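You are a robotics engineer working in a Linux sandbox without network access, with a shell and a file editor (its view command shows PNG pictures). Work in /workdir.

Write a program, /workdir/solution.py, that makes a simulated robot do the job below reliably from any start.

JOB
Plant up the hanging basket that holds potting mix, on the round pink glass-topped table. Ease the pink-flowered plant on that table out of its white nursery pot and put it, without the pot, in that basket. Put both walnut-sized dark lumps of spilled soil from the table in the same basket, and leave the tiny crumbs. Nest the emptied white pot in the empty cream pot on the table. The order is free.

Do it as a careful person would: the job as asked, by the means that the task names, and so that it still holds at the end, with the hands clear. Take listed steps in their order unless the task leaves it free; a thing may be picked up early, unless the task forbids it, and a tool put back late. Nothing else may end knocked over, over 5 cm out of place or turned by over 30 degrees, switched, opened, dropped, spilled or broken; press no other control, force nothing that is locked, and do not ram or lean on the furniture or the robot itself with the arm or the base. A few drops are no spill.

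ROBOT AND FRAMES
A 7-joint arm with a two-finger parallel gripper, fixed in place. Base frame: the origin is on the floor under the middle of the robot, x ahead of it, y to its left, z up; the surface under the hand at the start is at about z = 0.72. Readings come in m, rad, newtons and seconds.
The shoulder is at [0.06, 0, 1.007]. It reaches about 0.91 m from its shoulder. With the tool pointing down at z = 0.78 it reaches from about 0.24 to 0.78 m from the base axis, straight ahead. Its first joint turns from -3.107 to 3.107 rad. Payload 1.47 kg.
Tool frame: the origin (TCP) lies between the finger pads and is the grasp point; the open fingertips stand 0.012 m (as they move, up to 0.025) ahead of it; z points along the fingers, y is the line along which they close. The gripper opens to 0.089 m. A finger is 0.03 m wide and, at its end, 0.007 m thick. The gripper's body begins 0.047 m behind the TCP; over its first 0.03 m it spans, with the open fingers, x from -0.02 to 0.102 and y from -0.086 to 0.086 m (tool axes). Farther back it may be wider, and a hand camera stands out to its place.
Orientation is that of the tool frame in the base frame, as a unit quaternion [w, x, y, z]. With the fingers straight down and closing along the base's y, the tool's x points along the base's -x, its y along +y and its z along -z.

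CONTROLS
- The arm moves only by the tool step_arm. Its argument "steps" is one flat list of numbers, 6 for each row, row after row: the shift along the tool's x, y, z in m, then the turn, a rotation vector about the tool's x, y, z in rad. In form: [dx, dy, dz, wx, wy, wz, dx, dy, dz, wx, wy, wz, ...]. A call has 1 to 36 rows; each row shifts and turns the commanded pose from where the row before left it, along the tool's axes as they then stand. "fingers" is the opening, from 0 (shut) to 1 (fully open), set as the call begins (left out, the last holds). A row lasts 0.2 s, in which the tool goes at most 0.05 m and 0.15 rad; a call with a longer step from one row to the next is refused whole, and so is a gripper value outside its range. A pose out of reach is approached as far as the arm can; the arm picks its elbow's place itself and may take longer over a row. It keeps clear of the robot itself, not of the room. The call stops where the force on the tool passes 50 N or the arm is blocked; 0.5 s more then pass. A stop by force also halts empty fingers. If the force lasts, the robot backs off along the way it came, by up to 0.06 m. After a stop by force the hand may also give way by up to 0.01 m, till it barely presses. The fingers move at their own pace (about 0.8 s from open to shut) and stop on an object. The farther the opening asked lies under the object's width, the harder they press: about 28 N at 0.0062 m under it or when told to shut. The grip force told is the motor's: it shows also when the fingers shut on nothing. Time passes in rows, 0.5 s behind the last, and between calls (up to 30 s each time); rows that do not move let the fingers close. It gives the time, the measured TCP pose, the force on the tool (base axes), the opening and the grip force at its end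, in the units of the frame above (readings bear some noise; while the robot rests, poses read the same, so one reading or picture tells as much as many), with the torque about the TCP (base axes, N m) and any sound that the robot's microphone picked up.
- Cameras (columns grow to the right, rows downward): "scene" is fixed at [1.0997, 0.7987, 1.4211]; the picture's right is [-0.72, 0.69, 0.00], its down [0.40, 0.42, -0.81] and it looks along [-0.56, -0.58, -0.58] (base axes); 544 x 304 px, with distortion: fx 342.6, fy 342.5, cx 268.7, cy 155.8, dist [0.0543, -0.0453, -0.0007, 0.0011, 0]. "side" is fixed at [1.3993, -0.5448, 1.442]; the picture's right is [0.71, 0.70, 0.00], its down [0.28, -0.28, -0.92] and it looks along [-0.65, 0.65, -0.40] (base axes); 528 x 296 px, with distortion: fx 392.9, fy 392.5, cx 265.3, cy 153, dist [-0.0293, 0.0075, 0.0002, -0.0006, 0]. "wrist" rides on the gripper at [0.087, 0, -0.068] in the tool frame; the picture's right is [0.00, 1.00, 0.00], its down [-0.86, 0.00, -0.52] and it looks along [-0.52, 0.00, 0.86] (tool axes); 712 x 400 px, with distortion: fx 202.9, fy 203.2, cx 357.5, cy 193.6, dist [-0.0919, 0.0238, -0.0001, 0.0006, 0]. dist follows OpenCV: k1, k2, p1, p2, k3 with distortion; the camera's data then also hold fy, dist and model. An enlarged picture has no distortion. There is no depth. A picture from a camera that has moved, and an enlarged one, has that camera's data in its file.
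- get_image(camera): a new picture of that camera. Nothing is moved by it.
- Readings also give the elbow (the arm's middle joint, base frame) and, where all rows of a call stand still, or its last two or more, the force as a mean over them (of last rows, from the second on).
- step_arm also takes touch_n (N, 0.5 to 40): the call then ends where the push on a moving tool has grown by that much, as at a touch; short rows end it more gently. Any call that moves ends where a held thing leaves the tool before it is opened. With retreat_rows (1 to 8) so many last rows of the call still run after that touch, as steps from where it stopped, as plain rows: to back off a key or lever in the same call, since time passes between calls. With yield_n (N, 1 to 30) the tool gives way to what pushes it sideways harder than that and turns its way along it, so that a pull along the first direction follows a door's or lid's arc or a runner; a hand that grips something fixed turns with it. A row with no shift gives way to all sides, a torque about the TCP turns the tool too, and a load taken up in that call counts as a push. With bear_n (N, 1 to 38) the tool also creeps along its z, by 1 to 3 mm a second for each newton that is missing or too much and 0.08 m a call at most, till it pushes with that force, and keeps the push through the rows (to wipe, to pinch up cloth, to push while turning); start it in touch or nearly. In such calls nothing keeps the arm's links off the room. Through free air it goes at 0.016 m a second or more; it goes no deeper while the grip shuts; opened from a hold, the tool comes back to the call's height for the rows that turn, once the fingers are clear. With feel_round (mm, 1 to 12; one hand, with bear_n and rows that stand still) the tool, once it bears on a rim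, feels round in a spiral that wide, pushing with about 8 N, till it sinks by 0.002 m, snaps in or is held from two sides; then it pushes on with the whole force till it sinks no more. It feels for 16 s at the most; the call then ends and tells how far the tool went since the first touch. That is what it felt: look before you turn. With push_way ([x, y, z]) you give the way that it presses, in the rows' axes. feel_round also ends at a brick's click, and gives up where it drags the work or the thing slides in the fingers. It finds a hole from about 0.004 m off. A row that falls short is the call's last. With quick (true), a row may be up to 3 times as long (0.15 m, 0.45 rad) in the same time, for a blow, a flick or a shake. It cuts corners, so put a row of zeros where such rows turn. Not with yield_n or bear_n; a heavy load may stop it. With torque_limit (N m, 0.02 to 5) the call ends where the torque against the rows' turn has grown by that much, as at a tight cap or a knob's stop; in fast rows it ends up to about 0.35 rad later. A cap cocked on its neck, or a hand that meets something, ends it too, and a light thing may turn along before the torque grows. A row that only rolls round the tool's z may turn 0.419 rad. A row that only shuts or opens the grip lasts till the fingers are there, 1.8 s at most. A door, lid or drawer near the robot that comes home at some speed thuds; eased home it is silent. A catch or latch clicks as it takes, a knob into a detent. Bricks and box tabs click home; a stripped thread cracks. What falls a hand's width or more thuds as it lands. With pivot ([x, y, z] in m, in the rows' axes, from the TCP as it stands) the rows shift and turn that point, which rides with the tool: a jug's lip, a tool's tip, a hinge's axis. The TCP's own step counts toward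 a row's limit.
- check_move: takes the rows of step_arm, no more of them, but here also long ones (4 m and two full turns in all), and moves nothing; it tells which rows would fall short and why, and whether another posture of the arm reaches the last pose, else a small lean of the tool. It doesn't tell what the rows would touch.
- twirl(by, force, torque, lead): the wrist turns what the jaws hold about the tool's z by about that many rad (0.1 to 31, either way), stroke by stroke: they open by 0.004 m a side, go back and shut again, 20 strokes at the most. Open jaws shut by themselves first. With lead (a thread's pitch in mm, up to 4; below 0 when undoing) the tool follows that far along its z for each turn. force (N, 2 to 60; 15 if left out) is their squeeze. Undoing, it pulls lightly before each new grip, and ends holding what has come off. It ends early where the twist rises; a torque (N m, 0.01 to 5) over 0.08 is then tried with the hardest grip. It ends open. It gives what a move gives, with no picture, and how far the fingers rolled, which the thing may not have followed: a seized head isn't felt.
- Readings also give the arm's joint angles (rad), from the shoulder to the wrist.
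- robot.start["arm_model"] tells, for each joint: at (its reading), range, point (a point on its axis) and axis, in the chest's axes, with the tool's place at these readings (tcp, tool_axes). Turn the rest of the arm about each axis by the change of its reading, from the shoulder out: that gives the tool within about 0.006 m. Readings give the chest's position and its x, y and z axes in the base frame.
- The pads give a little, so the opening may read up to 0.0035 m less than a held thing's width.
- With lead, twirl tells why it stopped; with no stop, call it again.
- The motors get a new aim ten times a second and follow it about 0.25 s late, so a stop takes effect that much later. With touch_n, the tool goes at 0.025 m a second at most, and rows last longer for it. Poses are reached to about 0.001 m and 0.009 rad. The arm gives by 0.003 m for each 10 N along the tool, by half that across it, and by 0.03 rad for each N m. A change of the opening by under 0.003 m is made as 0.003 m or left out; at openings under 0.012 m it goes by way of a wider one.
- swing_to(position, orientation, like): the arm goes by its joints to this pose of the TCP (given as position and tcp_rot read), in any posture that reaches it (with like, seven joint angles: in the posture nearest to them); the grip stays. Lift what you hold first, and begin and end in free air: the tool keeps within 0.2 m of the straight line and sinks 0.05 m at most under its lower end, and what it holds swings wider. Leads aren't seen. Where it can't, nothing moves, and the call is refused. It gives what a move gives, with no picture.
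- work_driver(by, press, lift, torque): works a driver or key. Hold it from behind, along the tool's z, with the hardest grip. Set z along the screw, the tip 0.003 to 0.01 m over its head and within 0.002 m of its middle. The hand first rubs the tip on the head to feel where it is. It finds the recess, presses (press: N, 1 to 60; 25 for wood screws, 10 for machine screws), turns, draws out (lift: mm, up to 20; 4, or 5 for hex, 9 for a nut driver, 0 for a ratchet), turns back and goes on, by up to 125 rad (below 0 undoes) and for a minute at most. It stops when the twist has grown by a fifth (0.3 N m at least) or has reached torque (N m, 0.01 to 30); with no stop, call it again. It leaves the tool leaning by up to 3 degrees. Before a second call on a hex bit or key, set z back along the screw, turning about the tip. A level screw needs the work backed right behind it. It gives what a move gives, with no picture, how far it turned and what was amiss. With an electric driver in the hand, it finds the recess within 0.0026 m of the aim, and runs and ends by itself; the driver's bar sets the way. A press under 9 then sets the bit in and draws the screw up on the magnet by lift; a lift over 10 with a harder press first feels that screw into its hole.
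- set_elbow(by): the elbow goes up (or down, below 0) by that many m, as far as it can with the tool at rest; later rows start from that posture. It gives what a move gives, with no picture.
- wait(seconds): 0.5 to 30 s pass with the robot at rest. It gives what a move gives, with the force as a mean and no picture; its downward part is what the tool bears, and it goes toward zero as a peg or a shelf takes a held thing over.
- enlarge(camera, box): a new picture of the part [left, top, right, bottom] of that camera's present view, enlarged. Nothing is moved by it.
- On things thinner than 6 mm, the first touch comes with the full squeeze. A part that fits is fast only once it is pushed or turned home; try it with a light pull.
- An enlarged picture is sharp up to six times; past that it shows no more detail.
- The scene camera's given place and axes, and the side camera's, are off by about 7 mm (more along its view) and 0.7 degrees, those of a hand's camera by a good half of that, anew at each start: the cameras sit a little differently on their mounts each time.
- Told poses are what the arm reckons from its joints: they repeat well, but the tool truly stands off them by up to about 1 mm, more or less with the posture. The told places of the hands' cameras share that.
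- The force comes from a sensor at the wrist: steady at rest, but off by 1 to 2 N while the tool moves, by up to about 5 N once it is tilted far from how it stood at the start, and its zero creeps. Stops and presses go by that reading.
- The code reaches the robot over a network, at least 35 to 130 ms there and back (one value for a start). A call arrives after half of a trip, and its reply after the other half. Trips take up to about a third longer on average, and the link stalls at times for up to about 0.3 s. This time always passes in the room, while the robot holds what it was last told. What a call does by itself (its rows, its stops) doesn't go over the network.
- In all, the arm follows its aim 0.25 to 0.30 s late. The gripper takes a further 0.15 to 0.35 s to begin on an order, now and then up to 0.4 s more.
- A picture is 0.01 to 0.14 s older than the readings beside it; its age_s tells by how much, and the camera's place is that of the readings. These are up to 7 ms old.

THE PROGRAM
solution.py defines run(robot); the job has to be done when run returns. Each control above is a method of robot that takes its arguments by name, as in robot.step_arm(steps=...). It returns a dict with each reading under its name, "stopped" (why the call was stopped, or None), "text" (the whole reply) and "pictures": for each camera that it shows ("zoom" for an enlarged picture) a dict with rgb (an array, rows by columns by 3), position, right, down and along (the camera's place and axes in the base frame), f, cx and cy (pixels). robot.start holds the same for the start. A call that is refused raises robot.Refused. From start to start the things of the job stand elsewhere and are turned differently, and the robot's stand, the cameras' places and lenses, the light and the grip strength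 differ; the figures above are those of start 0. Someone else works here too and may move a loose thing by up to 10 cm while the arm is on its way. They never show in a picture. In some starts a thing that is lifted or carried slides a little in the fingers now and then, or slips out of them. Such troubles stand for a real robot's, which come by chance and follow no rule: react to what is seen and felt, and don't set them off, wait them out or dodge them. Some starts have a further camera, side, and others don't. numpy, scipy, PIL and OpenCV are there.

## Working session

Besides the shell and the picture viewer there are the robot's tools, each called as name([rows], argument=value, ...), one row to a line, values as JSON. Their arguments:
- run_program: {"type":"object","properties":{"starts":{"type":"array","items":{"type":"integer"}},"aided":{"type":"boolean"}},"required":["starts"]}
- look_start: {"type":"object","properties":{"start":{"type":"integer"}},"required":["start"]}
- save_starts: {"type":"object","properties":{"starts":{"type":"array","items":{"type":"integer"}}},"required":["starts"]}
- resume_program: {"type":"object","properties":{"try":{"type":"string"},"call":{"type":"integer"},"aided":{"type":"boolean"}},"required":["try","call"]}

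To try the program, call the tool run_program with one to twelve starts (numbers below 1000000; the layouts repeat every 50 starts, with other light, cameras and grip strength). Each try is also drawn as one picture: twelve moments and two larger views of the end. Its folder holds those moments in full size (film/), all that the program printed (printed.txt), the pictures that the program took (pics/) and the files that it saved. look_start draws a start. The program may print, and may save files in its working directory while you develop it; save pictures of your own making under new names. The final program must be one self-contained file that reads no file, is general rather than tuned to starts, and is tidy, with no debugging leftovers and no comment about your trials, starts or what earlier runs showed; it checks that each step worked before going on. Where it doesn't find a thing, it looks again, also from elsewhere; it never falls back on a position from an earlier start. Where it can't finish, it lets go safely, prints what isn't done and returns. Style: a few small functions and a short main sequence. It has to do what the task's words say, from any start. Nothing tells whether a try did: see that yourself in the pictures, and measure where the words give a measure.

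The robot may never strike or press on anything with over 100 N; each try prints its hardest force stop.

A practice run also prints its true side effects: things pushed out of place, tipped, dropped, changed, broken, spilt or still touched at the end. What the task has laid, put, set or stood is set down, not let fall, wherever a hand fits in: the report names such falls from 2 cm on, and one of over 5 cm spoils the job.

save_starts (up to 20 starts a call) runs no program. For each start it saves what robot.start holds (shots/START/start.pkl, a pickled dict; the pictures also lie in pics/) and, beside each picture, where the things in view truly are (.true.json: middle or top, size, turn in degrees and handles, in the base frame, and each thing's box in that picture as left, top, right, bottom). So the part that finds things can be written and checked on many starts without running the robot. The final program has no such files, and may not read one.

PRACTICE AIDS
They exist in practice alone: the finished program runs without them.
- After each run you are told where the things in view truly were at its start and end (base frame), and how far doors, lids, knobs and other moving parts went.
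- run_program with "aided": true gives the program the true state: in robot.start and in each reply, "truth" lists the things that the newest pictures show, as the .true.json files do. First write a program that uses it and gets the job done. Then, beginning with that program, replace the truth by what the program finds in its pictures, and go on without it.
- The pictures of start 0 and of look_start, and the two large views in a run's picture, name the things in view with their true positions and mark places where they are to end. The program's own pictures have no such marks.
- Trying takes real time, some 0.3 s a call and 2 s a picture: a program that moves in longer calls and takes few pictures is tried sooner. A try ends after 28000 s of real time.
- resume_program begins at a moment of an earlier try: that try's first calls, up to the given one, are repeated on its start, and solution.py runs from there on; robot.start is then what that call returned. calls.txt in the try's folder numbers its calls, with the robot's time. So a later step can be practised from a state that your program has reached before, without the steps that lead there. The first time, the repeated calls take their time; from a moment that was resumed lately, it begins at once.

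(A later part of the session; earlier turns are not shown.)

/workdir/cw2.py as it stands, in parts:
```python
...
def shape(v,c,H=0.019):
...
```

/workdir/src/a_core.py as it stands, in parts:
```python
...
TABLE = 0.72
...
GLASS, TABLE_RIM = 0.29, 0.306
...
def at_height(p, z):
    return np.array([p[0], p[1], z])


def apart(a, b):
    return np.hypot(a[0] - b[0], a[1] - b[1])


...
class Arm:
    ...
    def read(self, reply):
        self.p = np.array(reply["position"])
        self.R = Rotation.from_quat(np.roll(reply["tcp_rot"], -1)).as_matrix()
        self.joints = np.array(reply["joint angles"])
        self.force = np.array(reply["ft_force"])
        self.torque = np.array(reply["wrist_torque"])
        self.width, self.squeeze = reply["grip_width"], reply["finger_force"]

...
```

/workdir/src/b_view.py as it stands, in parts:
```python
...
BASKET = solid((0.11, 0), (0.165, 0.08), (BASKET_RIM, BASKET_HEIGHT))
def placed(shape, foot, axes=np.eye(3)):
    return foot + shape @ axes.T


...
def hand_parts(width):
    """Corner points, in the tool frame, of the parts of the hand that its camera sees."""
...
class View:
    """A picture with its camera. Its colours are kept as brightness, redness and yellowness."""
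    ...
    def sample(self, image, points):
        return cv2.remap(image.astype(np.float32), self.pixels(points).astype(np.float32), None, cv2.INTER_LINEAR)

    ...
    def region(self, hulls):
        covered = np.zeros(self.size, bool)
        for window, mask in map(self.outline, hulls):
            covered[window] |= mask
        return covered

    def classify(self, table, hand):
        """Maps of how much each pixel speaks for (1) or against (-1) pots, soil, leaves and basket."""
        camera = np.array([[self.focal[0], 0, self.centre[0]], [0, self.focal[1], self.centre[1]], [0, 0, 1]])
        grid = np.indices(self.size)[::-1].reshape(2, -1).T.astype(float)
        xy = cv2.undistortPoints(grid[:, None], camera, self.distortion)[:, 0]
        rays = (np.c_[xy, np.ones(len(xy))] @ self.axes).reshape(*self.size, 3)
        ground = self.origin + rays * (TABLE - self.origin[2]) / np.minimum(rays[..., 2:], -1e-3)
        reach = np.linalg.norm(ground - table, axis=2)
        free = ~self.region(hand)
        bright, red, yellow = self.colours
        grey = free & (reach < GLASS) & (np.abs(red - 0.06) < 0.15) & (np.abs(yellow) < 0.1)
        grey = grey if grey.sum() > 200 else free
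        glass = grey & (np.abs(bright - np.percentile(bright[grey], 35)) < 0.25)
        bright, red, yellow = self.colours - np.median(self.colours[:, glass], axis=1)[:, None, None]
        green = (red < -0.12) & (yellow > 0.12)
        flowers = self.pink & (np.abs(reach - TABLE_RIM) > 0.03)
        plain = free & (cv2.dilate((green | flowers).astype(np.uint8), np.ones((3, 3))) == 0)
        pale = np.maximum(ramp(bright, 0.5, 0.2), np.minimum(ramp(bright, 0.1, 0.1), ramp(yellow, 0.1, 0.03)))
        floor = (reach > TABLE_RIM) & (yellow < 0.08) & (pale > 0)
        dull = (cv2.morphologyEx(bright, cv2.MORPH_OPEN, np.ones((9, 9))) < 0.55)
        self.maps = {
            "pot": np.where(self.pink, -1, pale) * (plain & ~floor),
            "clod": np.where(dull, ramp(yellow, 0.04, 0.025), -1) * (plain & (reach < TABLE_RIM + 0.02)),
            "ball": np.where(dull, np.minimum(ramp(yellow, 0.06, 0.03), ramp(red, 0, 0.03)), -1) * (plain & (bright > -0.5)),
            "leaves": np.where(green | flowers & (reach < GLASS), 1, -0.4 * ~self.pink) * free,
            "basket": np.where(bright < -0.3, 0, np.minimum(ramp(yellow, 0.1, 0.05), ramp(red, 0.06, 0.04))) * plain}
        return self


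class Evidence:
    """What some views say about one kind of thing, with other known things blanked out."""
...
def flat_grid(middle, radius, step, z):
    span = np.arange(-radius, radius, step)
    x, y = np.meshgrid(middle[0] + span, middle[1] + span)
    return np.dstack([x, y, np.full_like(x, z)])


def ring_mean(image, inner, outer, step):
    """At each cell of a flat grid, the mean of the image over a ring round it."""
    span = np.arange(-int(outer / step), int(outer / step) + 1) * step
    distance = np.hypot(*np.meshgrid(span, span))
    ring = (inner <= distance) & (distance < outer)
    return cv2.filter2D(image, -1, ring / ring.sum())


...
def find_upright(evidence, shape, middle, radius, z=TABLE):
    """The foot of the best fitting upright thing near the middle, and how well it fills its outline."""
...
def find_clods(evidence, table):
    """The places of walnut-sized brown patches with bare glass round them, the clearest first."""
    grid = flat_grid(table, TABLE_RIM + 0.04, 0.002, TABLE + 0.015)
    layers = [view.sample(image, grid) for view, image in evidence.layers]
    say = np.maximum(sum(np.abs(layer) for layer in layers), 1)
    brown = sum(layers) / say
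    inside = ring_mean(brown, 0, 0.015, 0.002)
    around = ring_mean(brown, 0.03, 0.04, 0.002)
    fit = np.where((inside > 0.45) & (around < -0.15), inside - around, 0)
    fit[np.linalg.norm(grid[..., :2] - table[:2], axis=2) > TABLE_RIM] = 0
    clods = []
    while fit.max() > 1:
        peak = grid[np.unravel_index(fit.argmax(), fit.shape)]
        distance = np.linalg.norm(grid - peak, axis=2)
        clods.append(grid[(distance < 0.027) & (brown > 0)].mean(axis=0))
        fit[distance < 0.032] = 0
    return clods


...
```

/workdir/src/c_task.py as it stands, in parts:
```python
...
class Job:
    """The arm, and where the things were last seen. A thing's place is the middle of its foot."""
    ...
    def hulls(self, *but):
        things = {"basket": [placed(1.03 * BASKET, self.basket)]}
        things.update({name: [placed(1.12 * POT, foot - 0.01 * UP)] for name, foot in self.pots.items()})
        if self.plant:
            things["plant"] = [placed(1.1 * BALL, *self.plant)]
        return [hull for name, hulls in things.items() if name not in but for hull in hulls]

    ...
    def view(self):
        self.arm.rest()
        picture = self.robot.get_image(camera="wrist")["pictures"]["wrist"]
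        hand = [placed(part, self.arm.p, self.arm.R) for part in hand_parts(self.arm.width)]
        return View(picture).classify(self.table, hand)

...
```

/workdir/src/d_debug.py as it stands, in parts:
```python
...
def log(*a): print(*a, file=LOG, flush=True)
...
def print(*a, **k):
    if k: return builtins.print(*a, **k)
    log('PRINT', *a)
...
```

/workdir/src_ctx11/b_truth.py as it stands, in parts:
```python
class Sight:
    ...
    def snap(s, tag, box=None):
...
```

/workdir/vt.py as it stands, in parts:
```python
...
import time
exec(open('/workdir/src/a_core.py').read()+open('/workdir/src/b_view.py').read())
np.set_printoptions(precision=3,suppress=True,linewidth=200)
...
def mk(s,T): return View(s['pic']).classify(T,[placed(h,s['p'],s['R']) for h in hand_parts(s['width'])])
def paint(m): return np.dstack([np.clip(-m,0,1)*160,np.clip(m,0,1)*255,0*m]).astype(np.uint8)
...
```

View /workdir/v1.png

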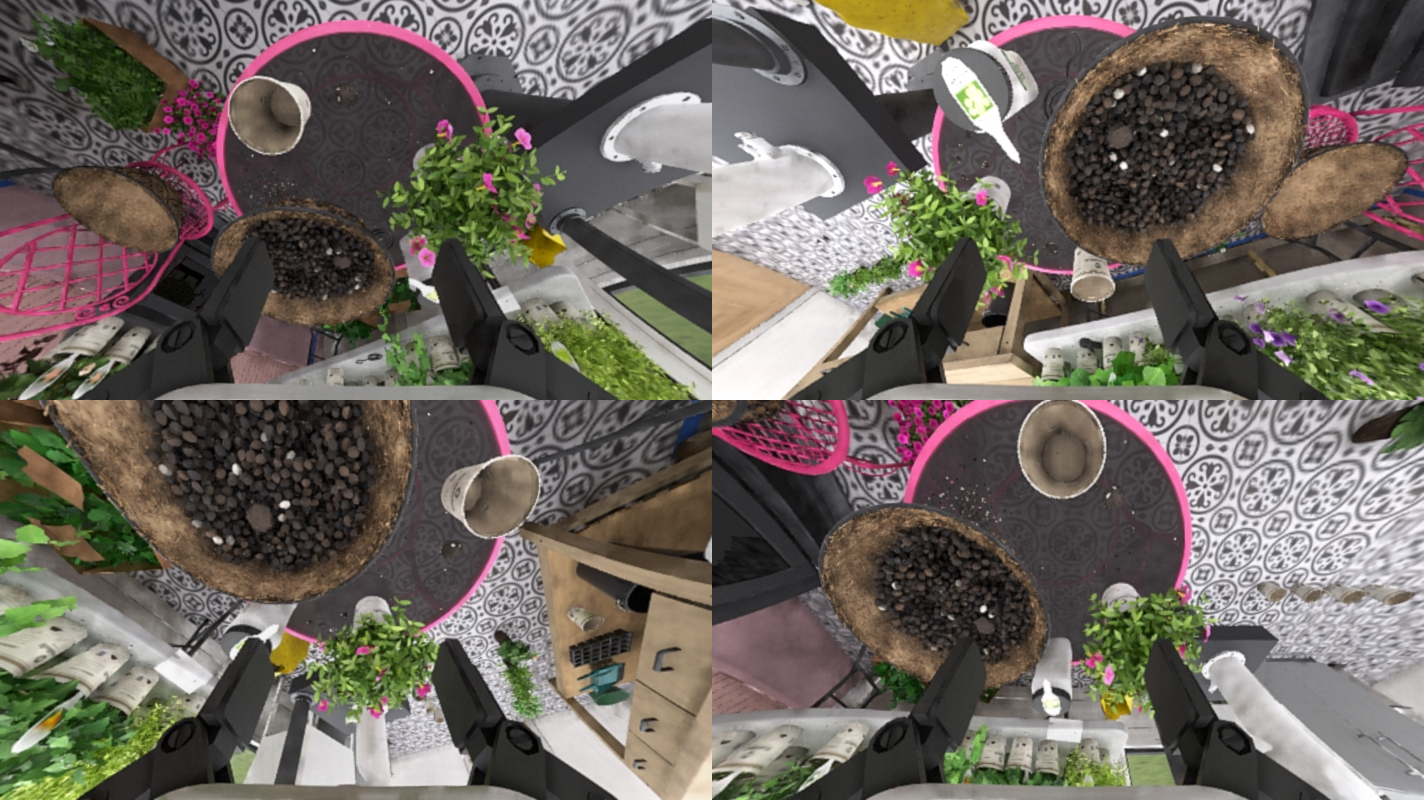

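```bash
cd /workdir && cat > tc.py <<'EOF'
from vt import *
import glob,re
from multiprocessing import Pool
exec(open('/workdir/src/c_task.py').read())
def pairs():
    out=[]
    for d in sorted(glob.glob('runs/09[01]_*')+glob.glob('runs/1[0-9][0-9]_*')):
        fs=sorted(glob.glob(d+'/snap*_see_clods.pkl')); no=lambda f:int(re.search(r'snap(\d+)',f).group(1))
        P=[(a,b) for a,b in zip(fs,fs[1:]) if no(b)==no(a)+1]
        out+=P[:3] if '37' not in d[-3:] else P[:8]
    return out
def load(pair):
    S=[pickle.load(open(f,'rb')) for f in pair]; s=S[1]
    job=Job.__new__(Job); job.table,job.basket,job.pots,job.plant=s['table'],s['basket'],dict(s['pots']),s['plant']
    for x in S:
        for t in x['truth']:
            if t['name']=='spare nursery pot': job.pots['cream']=at_height(t['centre'],TABLE)
    C={round(t['size'][0]*1000):np.array(t['centre']) for x in S for t in x['truth'] if t['name']=='soil clod' and t['centre'][2]<0.75 and t['centre'][2]>0.7}
    return job,[mk(x,job.table) for x in S],C
def one(pair):
    job,V,C=load(pair); ev=Evidence(V,'clod',job.hulls()); table=job.table
    grid = flat_grid(table, TABLE_RIM + 0.04, 0.002, TABLE + 0.015)
    layers = [view.sample(image, grid) for view, image in ev.layers]
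    say = np.maximum(sum(np.abs(layer) for layer in layers), 1); brown = sum(layers) / say
    inside = ring_mean(brown, 0, 0.015, 0.002); around = ring_mean(brown, 0.03, 0.04, 0.002)
    fit=inside-around; fit[np.linalg.norm(grid[..., :2] - table[:2], axis=2) > TABLE_RIM] = -9; fit[around>-0.15]=-9
    txt=[]
    for k,c in C.items():
        near=np.linalg.norm(grid[...,:2]-c[:2],axis=2); f=np.where(near<0.012,fit,-9); i=np.unravel_index(f.argmax(),f.shape)
        ys=[np.median(v.sample(v.colours[2],grid)[near<0.012])-np.median(v.sample(v.colours[2],grid)[abs(near-0.04)<0.005]) for v in V]
        txt.append((k,inside[i],around[i],ys)); fit[near<0.04]=-9
    i=np.unravel_index(np.where(fit>-9,inside,-9).argmax(),fit.shape)
    return pair[0][5:-14],txt,(inside[i],around[i],grid[i][:2]-table[:2])
if __name__=='__main__':
    with Pool(4) as P: R=P.map(one,pairs())
    print(len(R))
    for n,txt,f in R:
        if any(t[1]<0.7 for t in txt) or f[0]>0.0: print(n,' '.join('%d:%.2f/%.2f y%.2f,%.2f'%(k,a,b,*y) for k,a,b,y in txt),'| false %.2f/%.2f'%f[:2],np.round(f[2]*1000))
    print(np.percentile([y for _,txt,_ in R for t in txt for y in t[3]],[2,10,25,50,90]))
EOF
python3 tc.py
```

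```text
90
090_start14/snap03 49:1.00/-0.92 y0.08,0.10 41:0.81/-0.82 y0.08,0.22 | false 0.38/-0.31 [-246. -136.]
090_start14/snap07 49:1.00/-0.93 y0.08,0.07 | false 0.42/-0.35 [-244. -138.]
090_start14/snap11 49:1.00/-0.99 y0.08,0.09 | false 0.41/-0.43 [-242. -136.]
090_start15/snap03 49:0.99/-1.00 y0.23,0.09 41:0.96/-0.99 y0.08,0.08 | false 0.32/-0.47 [-216. -144.]
090_start15/snap07 49:0.97/-1.00 y0.09,0.21 | false 0.39/-0.31 [-286.  -80.]
090_start15/snap11  | false 0.19/-0.62 [-102.  -18.]
090_start16/snap03 49:0.98/-0.99 y0.04,0.08 41:1.00/-0.98 y0.00,0.08 | false 0.42/-0.45 [-236. -142.]
090_start16/snap07 49:0.97/-1.00 y0.08,0.05 41:0.99/-0.95 y0.09,0.08 | false 0.34/-0.27 [-238. -138.]
090_start16/snap11 49:0.93/-0.99 y0.08,0.10 41:0.97/-0.94 y0.09,0.08 | false 0.35/-0.41 [-238. -138.]
090_start17/snap03 49:0.99/-0.98 y-0.23,0.09 41:0.98/-0.90 y0.32,0.09 | false 0.36/-0.26 [-282.  -74.]
090_start17/snap07 49:0.98/-0.98 y0.09,-0.25 41:1.00/-0.98 y0.09,0.10 | false 0.40/-0.65 [-198. -148.]
090_start17/snap11 41:0.99/-0.79 y0.09,-0.01 | false 0.56/-0.29 [-278.  -32.]
090_start18/snap03 49:0.99/-1.00 y0.09,0.03 41:0.98/-0.87 y0.09,-0.74 | false 0.37/-0.32 [-288.  -70.]
090_start18/snap07 49:0.94/-0.98 y0.08,0.09 | false 0.38/-0.54 [-200. -152.]
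090_start18/snap11  | false 0.35/-0.27 [212.  46.]
090_start19/snap03 49:0.98/-0.89 y0.23,0.09 41:0.97/-0.92 y0.07,0.09 | false 0.29/-0.62 [-206. -146.]
090_start19/snap07 49:0.97/-0.88 y0.08,0.28 | false 0.40/-0.22 [-224.  -52.]
090_start19/snap11 49:0.99/-0.92 y0.08,0.34 | false 0.36/-0.47 [-212. -140.]
091_start14/snap03 49:1.00/-0.90 y0.08,0.08 41:0.83/-0.86 y0.08,0.37 | false 0.54/-0.15 [-222.  -52.]
091_start14/snap07 49:1.00/-0.92 y0.08,0.07 41:0.88/-0.77 y0.08,0.06 | false 0.37/-0.45 [-242. -138.]
091_start14/snap11 49:1.00/-0.91 y0.08,0.08 | false 0.42/-0.34 [-244. -136.]
091_start15/snap03 49:0.97/-1.00 y0.20,0.10 41:0.92/-1.00 y0.07,0.08 | false 0.36/-0.26 [-284.  -82.]
091_start15/snap07 49:0.94/-1.00 y0.09,0.26 | false 0.36/-0.33 [-218. -142.]
091_start15/snap11 49:0.96/-1.00 y0.09,0.13 | false 0.29/-0.65 [-204. -148.]
091_start16/snap03 49:1.00/-1.00 y0.02,0.09 41:1.00/-0.97 y0.01,0.07 | false 0.40/-0.50 [-236. -140.]
091_start16/snap07 49:0.96/-1.00 y0.08,0.02 | false 0.33/-0.44 [-236. -140.]
091_start16/snap11  | false 0.45/-0.41 [-238. -138.]
091_start20/snap03 49:1.00/-0.90 y0.09,0.10 41:0.99/-0.88 y0.10,-0.34 | false 0.27/-0.45 [-212. -142.]
091_start20/snap07 49:1.00/-0.89 y0.08,0.09 | false 0.34/-0.51 [-212. -146.]
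091_start20/snap11  | false 0.34/-0.37 [-214. -142.]
091_start21/snap03 49:0.95/-0.96 y0.09,0.12 41:0.92/-0.93 y0.08,0.04 | false 0.33/-0.27 [-284.  -74.]
091_start21/snap07 49:0.96/-0.95 y0.09,0.20 | false 0.32/-0.28 [-284.  -76.]
091_start21/snap11  | false 0.30/-0.25 [-284.  -76.]
091_start22/snap03 49:0.94/-0.98 y0.07,0.06 41:0.74/-0.86 y0.07,0.12 | false 0.32/-0.40 [-212. -138.]
091_start22/snap07 49:0.95/-0.99 y0.06,-0.03 41:0.71/-0.88 y0.07,0.10 | false 0.40/-0.47 [-210. -142.]
091_start22/snap11 49:0.92/-0.99 y0.06,-0.04 41:0.73/-0.91 y0.07,0.10 | false 0.36/-0.43 [-212. -140.]
101_start14/snap03 49:1.00/-0.91 y0.08,0.10 41:0.75/-0.77 y0.09,0.23 | false 0.44/-0.33 [-244. -136.]
101_start18/snap03 49:0.96/-0.99 y0.09,0.10 41:0.98/-0.88 y0.08,-0.76 | false 0.45/-0.32 [-288.  -68.]
102_start23/snap03 49:0.97/-0.83 y0.07,0.32 41:0.69/-0.73 y0.08,0.06 | false 0.83/-0.19 [112.  28.]
102_start23/snap07 49:0.93/-0.82 y0.07,0.25 | false 0.82/-0.22 [112.  28.]
102_start23/snap10 49:0.98/-0.82 y0.32,0.08 | false 0.84/-0.24 [112.  28.]
102_start24/snap03 49:0.96/-0.99 y0.09,0.15 41:0.96/-0.96 y0.09,0.06 | false 0.29/-0.58 [-196. -144.]
102_start24/snap07 49:0.90/-0.98 y0.08,0.08 | false 0.36/-0.58 [-196. -146.]
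102_start25/snap03 49:0.94/-0.98 y0.08,0.09 41:0.86/-0.95 y0.08,0.07 | false 0.38/-0.60 [-224. -148.]
102_start25/snap07 49:0.96/-0.99 y0.08,0.08 | false 0.34/-0.18 [-226.  -62.]
102_start25/snap11  | false 0.33/-0.55 [-226. -146.]
102_start26/snap03 49:0.98/-0.99 y0.10,-0.14 41:1.00/-0.95 y0.08,0.06 | false 0.39/-0.39 [-212. -144.]
102_start26/snap07 41:0.98/-0.90 y0.08,0.06 | false 0.40/-0.31 [-288.  -66.]
102_start26/snap11  | false 0.48/-0.29 [-288.  -68.]
102_start27/snap03 49:0.97/-0.94 y0.08,0.06 41:0.89/-0.80 y0.08,0.20 | false 0.32/-0.52 [-234. -140.]
102_start27/snap07 49:0.99/-0.93 y0.07,0.08 41:0.97/-0.80 y-0.51,0.09 | false 0.34/-0.43 [-234. -140.]
102_start27/snap11 49:1.00/-0.96 y0.08,0.05 | false 0.39/-0.49 [-234. -142.]
102_start28/snap03 49:0.85/-0.74 y0.08,0.01 41:0.91/-0.97 y0.08,0.08 | false 0.38/-0.46 [-210. -148.]
102_start28/snap07 41:0.95/-0.97 y0.08,0.08 | false 0.33/-0.54 [-208. -150.]
102_start28/snap11  | false 0.37/-0.44 [-210. -150.]
102_start29/snap03 49:0.94/-0.99 y0.11,0.09 41:0.99/-0.99 y-0.15,0.08 | false 0.41/-0.42 [-232. -148.]
102_start29/snap07 41:0.99/-0.98 y0.09,-0.13 | false 0.36/-0.44 [-232. -144.]
102_start29/snap10 41:0.99/-0.99 y-0.14,0.08 | false 0.44/-0.45 [-232. -146.]
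102_start30/snap03 49:0.76/-0.75 y0.09,-0.52 41:0.99/-0.97 y0.08,-0.14 | false 0.30/-0.26 [-280.  -80.]
102_start30/snap07 41:0.96/-0.96 y0.08,-0.11 | false 0.30/-0.45 [-212. -138.]
102_start30/snap11  | false 0.30/-0.15 [-280.  -84.]
103_start2/snap03 49:0.98/-0.98 y0.07,0.08 41:0.97/-1.00 y-0.01,0.10 | false 0.31/-0.48 [-190. -146.]
103_start2/snap07 41:0.99/-1.00 y0.10,0.01 | false 0.27/-0.71 [-242.  -22.]
103_start2/snap11  | false 0.29/-0.50 [-190. -146.]
103_start31/snap03 49:0.96/-1.00 y0.08,0.02 41:0.97/-0.96 y0.08,0.08 | false 0.44/-0.21 [176.  34.]
103_start31/snap07 49:0.96/-0.99 y0.08,0.08 | false 0.37/-0.64 [-206. -152.]
103_start31/snap11  | false 0.42/-0.39 [-222. -146.]
103_start32/snap03 49:0.98/-1.00 y0.10,-0.35 41:0.95/-0.86 y0.08,0.09 | false 0.30/-0.16 [-280.  -94.]
103_start32/snap07 49:1.00/-1.00 y0.10,-0.34 | false 0.32/-0.50 [-186. -144.]
103_start32/snap11  | false 0.29/-0.46 [-188. -144.]
103_start33/snap03 49:1.00/-0.91 y0.09,0.07 41:0.99/-0.98 y0.09,-0.07 | false 0.30/-0.62 [-200. -144.]
103_start33/snap07 41:0.98/-0.96 y0.09,-0.06 | false 0.38/-0.16 [-292.  -88.]
103_start33/snap11  | false 0.36/-0.48 [-212. -142.]
103_start34/snap03 49:0.96/-0.96 y0.08,0.25 41:0.99/-0.93 y0.08,0.09 | false 0.31/-0.45 [-192. -142.]
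103_start34/snap07 41:1.00/-0.95 y0.09,0.06 | false 0.33/-0.17 [-282.  -94.]
103_start34/snap11  | false 0.36/-0.45 [-192. -142.]
103_start35/snap03 49:0.99/-1.00 y-0.05,0.08 41:0.89/-0.65 y-0.04,0.10 | false 0.38/-0.46 [-236. -144.]
103_start35/snap07 49:0.99/-0.99 y0.08,-0.01 41:0.97/-0.88 y0.09,0.47 | false 0.46/-0.31 [-236. -144.]
103_start35/snap11 49:0.99/-1.00 y0.08,-0.07 | false 0.37/-0.40 [-236. -144.]
103_start36/snap03 49:0.96/-0.99 y0.10,0.03 41:0.99/-1.00 y0.08,0.09 | false 0.41/-0.16 [-290.  -90.]
103_start36/snap07 49:0.99/-0.99 y0.11,0.07 | false 0.31/-0.36 [-216. -140.]
103_start36/snap11  | false 0.42/-0.21 [-226.  -66.]
103_start37/snap03 49:0.95/-0.94 y0.10,0.21 41:0.40/-1.00 y0.08,0.07 | false 0.39/-0.50 [ -18. -210.]
103_start37/snap07 41:0.09/-1.00 y0.08,0.07 | false 0.38/-0.51 [ -18. -212.]
103_start37/snap08 41:-1.00/-1.00 y0.07,0.08 | false 0.19/-0.15 [-112. -264.]
103_start37/snap09 41:0.13/-1.00 y0.08,0.08 | false 0.40/-0.18 [ -44. -298.]
103_start37/snap10 41:-0.02/-1.00 y0.08,0.06 | false 0.40/-0.17 [ -46. -300.]
103_start37/snap11 41:-1.00/-1.00 y0.06,0.07 | false 0.13/-0.33 [-114. -262.]
103_start37/snap12 41:0.09/-1.00 y0.07,0.08 | false 0.35/-0.45 [ -20. -210.]
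103_start37/snap13 41:-0.00/-1.00 y0.08,0.07 | false 0.35/-0.47 [ -20. -210.]
[-0.345 -0.008  0.069  0.081  0.114]
```

```bash
cd /workdir && cat > ta.py <<'EOF'
from tc import *
ims=[]
for f in ('runs/103_start37/snap08_see_clods.pkl','runs/103_start37/snap09_see_clods.pkl','runs/102_start23/snap03_see_clods.pkl','runs/090_start17/snap11_see_clods.pkl'):
    s=pickle.load(open(f,'rb')); v=mk(s,s['table'])
    y=v.colours[2]; ims.append(np.hstack([np.dstack([np.clip(128+y*900,0,255)]*3).astype(np.uint8)[:330,100:612],paint(v.maps['clod'])[:330,100:612]]))
cv2.imwrite('v1.png',np.vstack([np.hstack(ims[:2]),np.hstack(ims[2:])])[...,::-1])
EOF
python3 ta.py
```

```text
(no output)
```

View /workdir/v1.png

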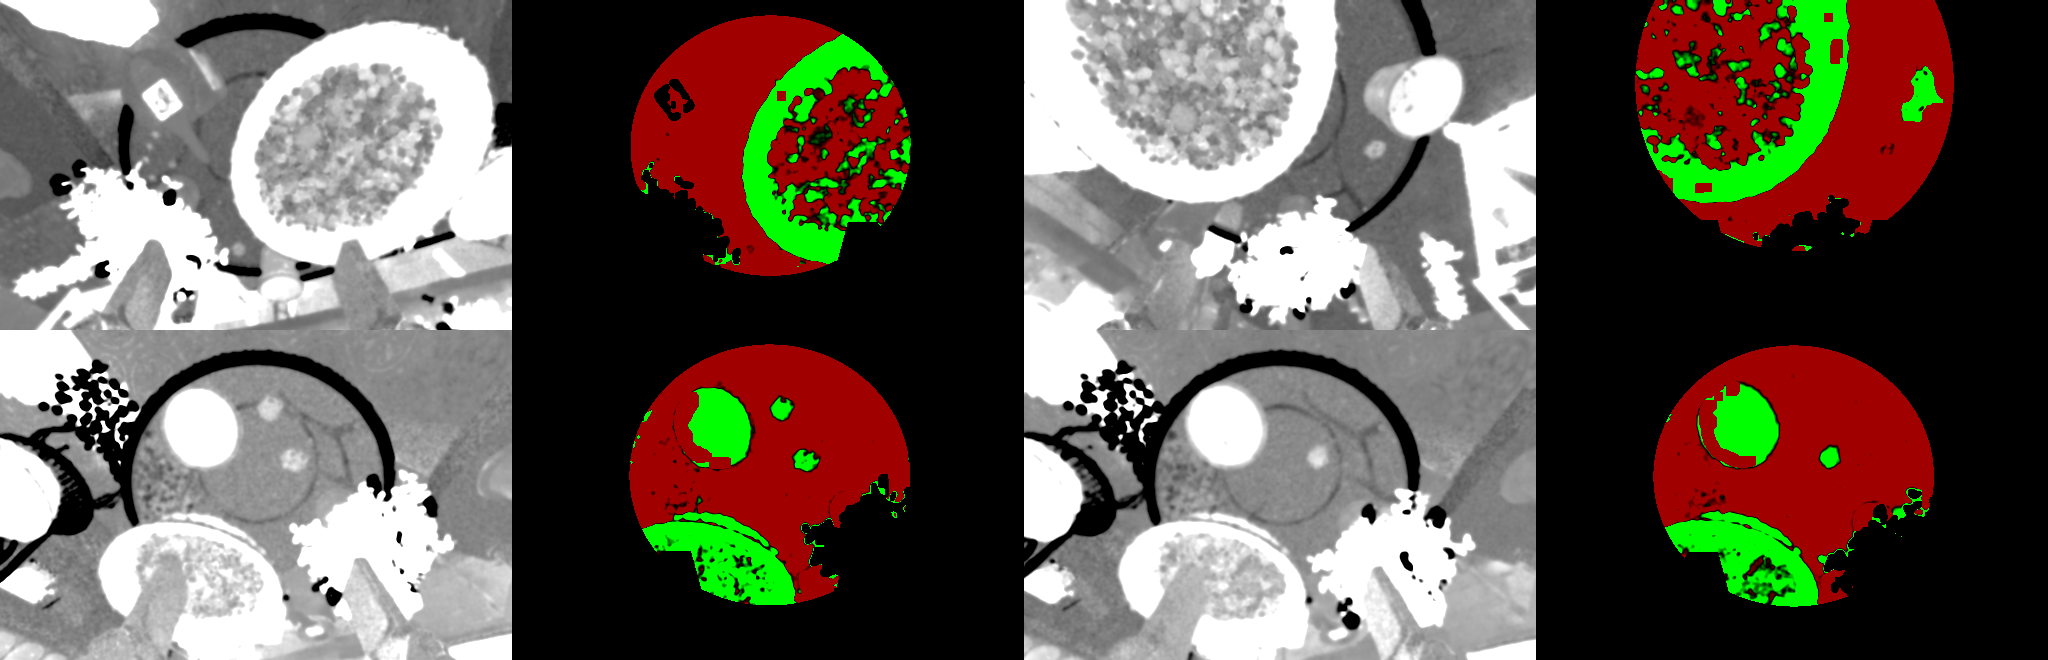

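```bash
cd /workdir && cat > ta.py <<'EOF'
from tc import *
def one(f):
    s=pickle.load(open(f,'rb'))
    if s['basket'] is None: return None
    v=View(s['pic']); table=s['table']; hand=[placed(h,s['p'],s['R']) for h in hand_parts(s['width'])]; self=v
    camera = np.array([[self.focal[0], 0, self.centre[0]], [0, self.focal[1], self.centre[1]], [0, 0, 1]])
    grid = np.indices(self.size)[::-1].reshape(2, -1).T.astype(float)
    xy = cv2.undistortPoints(grid[:, None], camera, self.distortion)[:, 0]
    rays = (np.c_[xy, np.ones(len(xy))] @ self.axes).reshape(*self.size, 3)
    ground = self.origin + rays * (TABLE - self.origin[2]) / np.minimum(rays[..., 2:], -1e-3)
    reach = np.linalg.norm(ground - table, axis=2); free = ~self.region(hand); bright, red, yellow = self.colours
    grey = free & (reach < GLASS) & (np.abs(red - 0.06) < 0.15) & (np.abs(yellow) < 0.1)
    def ref(g):
        glass = g & (np.abs(bright - np.percentile(bright[g], 35)) < 0.25); return np.median(self.colours[:, glass], axis=1)
    T=grey & ~v.region([placed(1.05*BASKET,s['basket'])])
    if T.sum()<500: return None
    t=ref(T); out=[ref(grey)-t]
    rough=cv2.blur(np.abs(bright-cv2.blur(bright,(7,7))),(11,11))
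    for q,w in ((10,0.04),(10,0.05),(20,0.03)):
        out.append(ref(grey&(yellow<np.percentile(yellow[grey],q)+w))-t)
    for q in (25,40):
        out.append(ref(grey&(rough<np.percentile(rough[grey],q)))-t)
    out.append(ref(grey&(rough<1.6*np.percentile(rough[grey],10)))-t)
    return f,np.array(out)
fs=sorted(glob.glob('runs/10[23]_*/snap*.pkl')+glob.glob('runs/091_*/snap*.pkl'))
with Pool(4) as P: R=[r for r in P.map(one,fs) if r]
E=np.array([r[1] for r in R]); print(len(R))
for k in range(E.shape[1]): print(k,*[np.percentile(E[:,k,c],[0,1,50,99,100]) for c in (0,2)])
print([r[0][5:] for r in R if abs(r[1][0][2])>0.02])
EOF
python3 ta.py
```

```text
675
0 [-0.482 -0.418 -0.001  0.003  0.008] [-0.    -0.     0.001  0.065  0.068]
1 [-0.032 -0.003  0.001  0.009  0.013] [-0.01  -0.005 -0.     0.     0.003]
2 [-0.393 -0.006  0.001  0.005  0.013] [-0.005 -0.003 -0.     0.001  0.037]
3 [-0.319 -0.003  0.001  0.009  0.013] [-0.008 -0.004 -0.     0.     0.032]
4 [-0.072 -0.054 -0.009  0.017  1.336] [-0.029 -0.009 -0.002  0.017  0.085]
5 [-0.063 -0.042 -0.003  0.008  0.014] [-0.006 -0.004 -0.001  0.004  0.006]
6 [-0.081 -0.054 -0.003  1.007  1.338] [-0.03  -0.008 -0.001  0.037  0.085]
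['091_start20/snap13_see_clods.pkl', '091_start20/snap15_see_clods.pkl', '091_start20/snap18_see_clods.pkl', '091_start20/snap20_see_clods.pkl', '091_start20/snap23_see_clods.pkl', '091_start20/snap25_see_clods.pkl', '091_start20/snap28_see_clods.pkl', '091_start20/snap30_see_clods.pkl', '091_start20/snap33_see_clods.pkl', '091_start20/snap35_see_clods.pkl', '091_start20/snap38_see_clods.pkl', '091_start20/snap40_see_clods.pkl', '091_start20/snap43_see_clods.pkl', '091_start20/snap45_see_clods.pkl', '102_start27/snap17_see_clods.pkl', '102_start27/snap19_see_clods.pkl', '102_start27/snap22_see_clods.pkl', '102_start27/snap24_see_clods.pkl', '102_start27/snap27_see_clods.pkl', '102_start27/snap29_see_clods.pkl', '102_start27/snap32_see_clods.pkl', '102_start27/snap34_see_clods.pkl', '102_start27/snap37_see_clods.pkl', '102_start27/snap39_see_clods.pkl', '102_start27/snap42_see_clods.pkl', '102_start27/snap44_see_clods.pkl', '102_start27/snap47_see_clods.pkl', '102_start27/snap49_see_clods.pkl', '103_start32/snap29_see_planted.pkl', '103_start37/snap04_see_clods.pkl', '103_start37/snap08_see_clods.pkl', '103_start37/snap09_see_clods.pkl', '103_start37/snap11_see_clods.pkl', '103_start37/snap12_see_clods.pkl', '103_start37/snap14_see_clods.pkl', '103_start37/snap16_see_clods.pkl', '103_start37/snap17_see_clods.pkl', '103_start37/snap19_see_clods.pkl', '103_start37/snap21_see_clods.pkl', '103_start37/snap22_see_clods.pkl', '103_start37/snap24_see_clods.pkl', '103_start37/snap29_see_clods.pkl', '103_start37/snap31_see_clods.pkl', '103_start37/snap35_see_clods.pkl', '103_start37/snap37_see_clods.pkl', '103_start37/snap41_see_clods.pkl', '103_start37/snap46_see_potted.pkl']
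```

```bash
cd /workdir && python3 - <<'EOF'
p='src/b_view.py'; s=open(p).read()
s=s.replace("""        grey = grey if grey.sum() > 200 else free
""","""        grey = grey if grey.sum() > 200 else free
        grey = grey & (yellow < np.percentile(yellow[grey], 10) + 0.04)
""")
s=s.replace("while fit.max() > 1:","while fit.max() > 1.25:")
open(p,'w').write(s)
EOF
cat > mv.py <<'EOF'
import glob,re,sys,numpy as np
for d in sorted(glob.glob('runs/'+(sys.argv[1] if len(sys.argv)>1 else '[01][089]*')+'*')):
    try: L=open(d+'/log.txt').read().split('\n')
    except: continue
    pos={}; phase=''; out=[]; k=0; last=None
    for l in L:
        if l.startswith('PHASE'): phase=l[6:]; k+=1
        m=re.match(r'\d+ \((-?\d+) (-?\d+) (\d+)\).* w([\d.]+)/(\d+)',l)
        if m: last=(np.array(m.groups()[:3],float),int(m.group(5)),float(m.group(4)))
        for n,x,y,z in re.findall(r'(\w+)\((-?\d+) (-?\d+) (-?\d+) t',l):
            p=np.array([x,y,z],float)
            if n in pos and last and np.linalg.norm((p-pos[n])[:2])>18 and abs(p[2]-pos[n][2])<3 and (last[1]<2 or last[2]<1) and phase in('','grasp_clod','grasp_potted','pinch_pot','grasp_ball','carry_clod','stand_pot'):
                out.append('%s#%d call %s %s by %.0f hand %.0f'%(phase,k,l.split()[0],n,np.linalg.norm(p-pos[n]),np.linalg.norm(last[0]-pos[n])))
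            pos[n]=p
    if out: print(d[5:],out[:3])
EOF
python3 mv.py | cut -c1-200
```

```text
090_start14 ['grasp_clod#3 call 61 cl49 by 67 hand 74']
090_start15 ['grasp_potted#6 call 130 pl by 39 hand 42', 'grasp_potted#6 call 130 pot by 38 hand 43', 'grasp_potted#6 call 131 pl by 37 hand 45']
090_start16 ['carry_clod#2 call 33 cl41 by 24 hand 48']
090_start17 ['grasp_clod#1 call 27 cl41 by 52 hand 60']
091_start14 ['grasp_clod#1 call 27 cl41 by 57 hand 18']
091_start15 ['carry_clod#10 call 106 cr by 26 hand 207']
097_start21 ['grasp_clod#1 call 28 cl49 by 20 hand 14']
097_start3 ['grasp_clod#1 call 28 cl49 by 33 hand 13']
097_start4 ['grasp_clod#2 call 42 cl49 by 40 hand 13']
101_start14 ['#0 call 147 pl by 50 hand 253', '#0 call 147 pot by 48 hand 254']
102_start23 ['grasp_potted#21 call 186 cl49 by 38 hand 85']
102_start27 ['grasp_clod#1 call 24 cl41 by 57 hand 77']
103_start31 ['grasp_potted#5 call 103 pot by 20 hand 26']
103_start35 ['grasp_clod#1 call 24 cl41 by 35 hand 75']
103_start37 ['grasp_clod#3 call 122 cr by 98 hand 116']
```

```bash
cd /workdir && cat > ta.py <<'EOF'
from tc import *
def one(pair):
    S=[pickle.load(open(f,'rb')) for f in pair]; s=S[1]; V=[mk(x,s['table']) for x in S]
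    B=[t for x in S for t in x['truth'] if t['name']=='planted hanging basket']
    b,sh=find_upright(Evidence(V,'basket'),BASKET,s['basket'],0.12)
    tb=np.array(B[0]['centre']) if B else s['basket']
    return pair[0][5:-4],pair[1].split('_see_')[1][:-4],apart(b,tb)*1000,sh
PP=[]
for d in sorted(glob.glob('runs/10[23]_*')+['runs/091_start20']):
    for tag in ('clods','ball','pots','potted'):
        fs=sorted(glob.glob(d+'/snap*_see_%s.pkl'%tag)); no=lambda f:int(re.search(r'snap(\d+)',f).group(1))
        PP+=[(a,b) for a,b in zip(fs,fs[1:]) if no(b)==no(a)+1][:7 if d[-2:] in('37','27','20') else 2]
with Pool(4) as P: R=P.map(one,PP)
for tag in ('clods','ball','pots','potted'):
    r=np.array([x[2:] for x in R if x[1]==tag]); print(tag,len(r),np.percentile(r[:,0],[50,90,100]),np.percentile(r[:,1],[0,10,50]))
print([(x[0],round(x[2]),round(x[3],2)) for x in R if x[2]>12][:14])
EOF
python3 ta.py
```

```text
clods 49 [2.693 4.8   7.762] [0.262 0.28  0.305]
ball 24 [  5.402   8.062 320.919] [0.106 0.124 0.145]
pots 14 [5.242 7.49  8.016] [0.339 0.391 0.429]
potted 15 [3.    5.86  8.732] [0.262 0.271 0.29 ]
[('102_start29/snap32_see_ball', 321, np.float64(0.31))]
```

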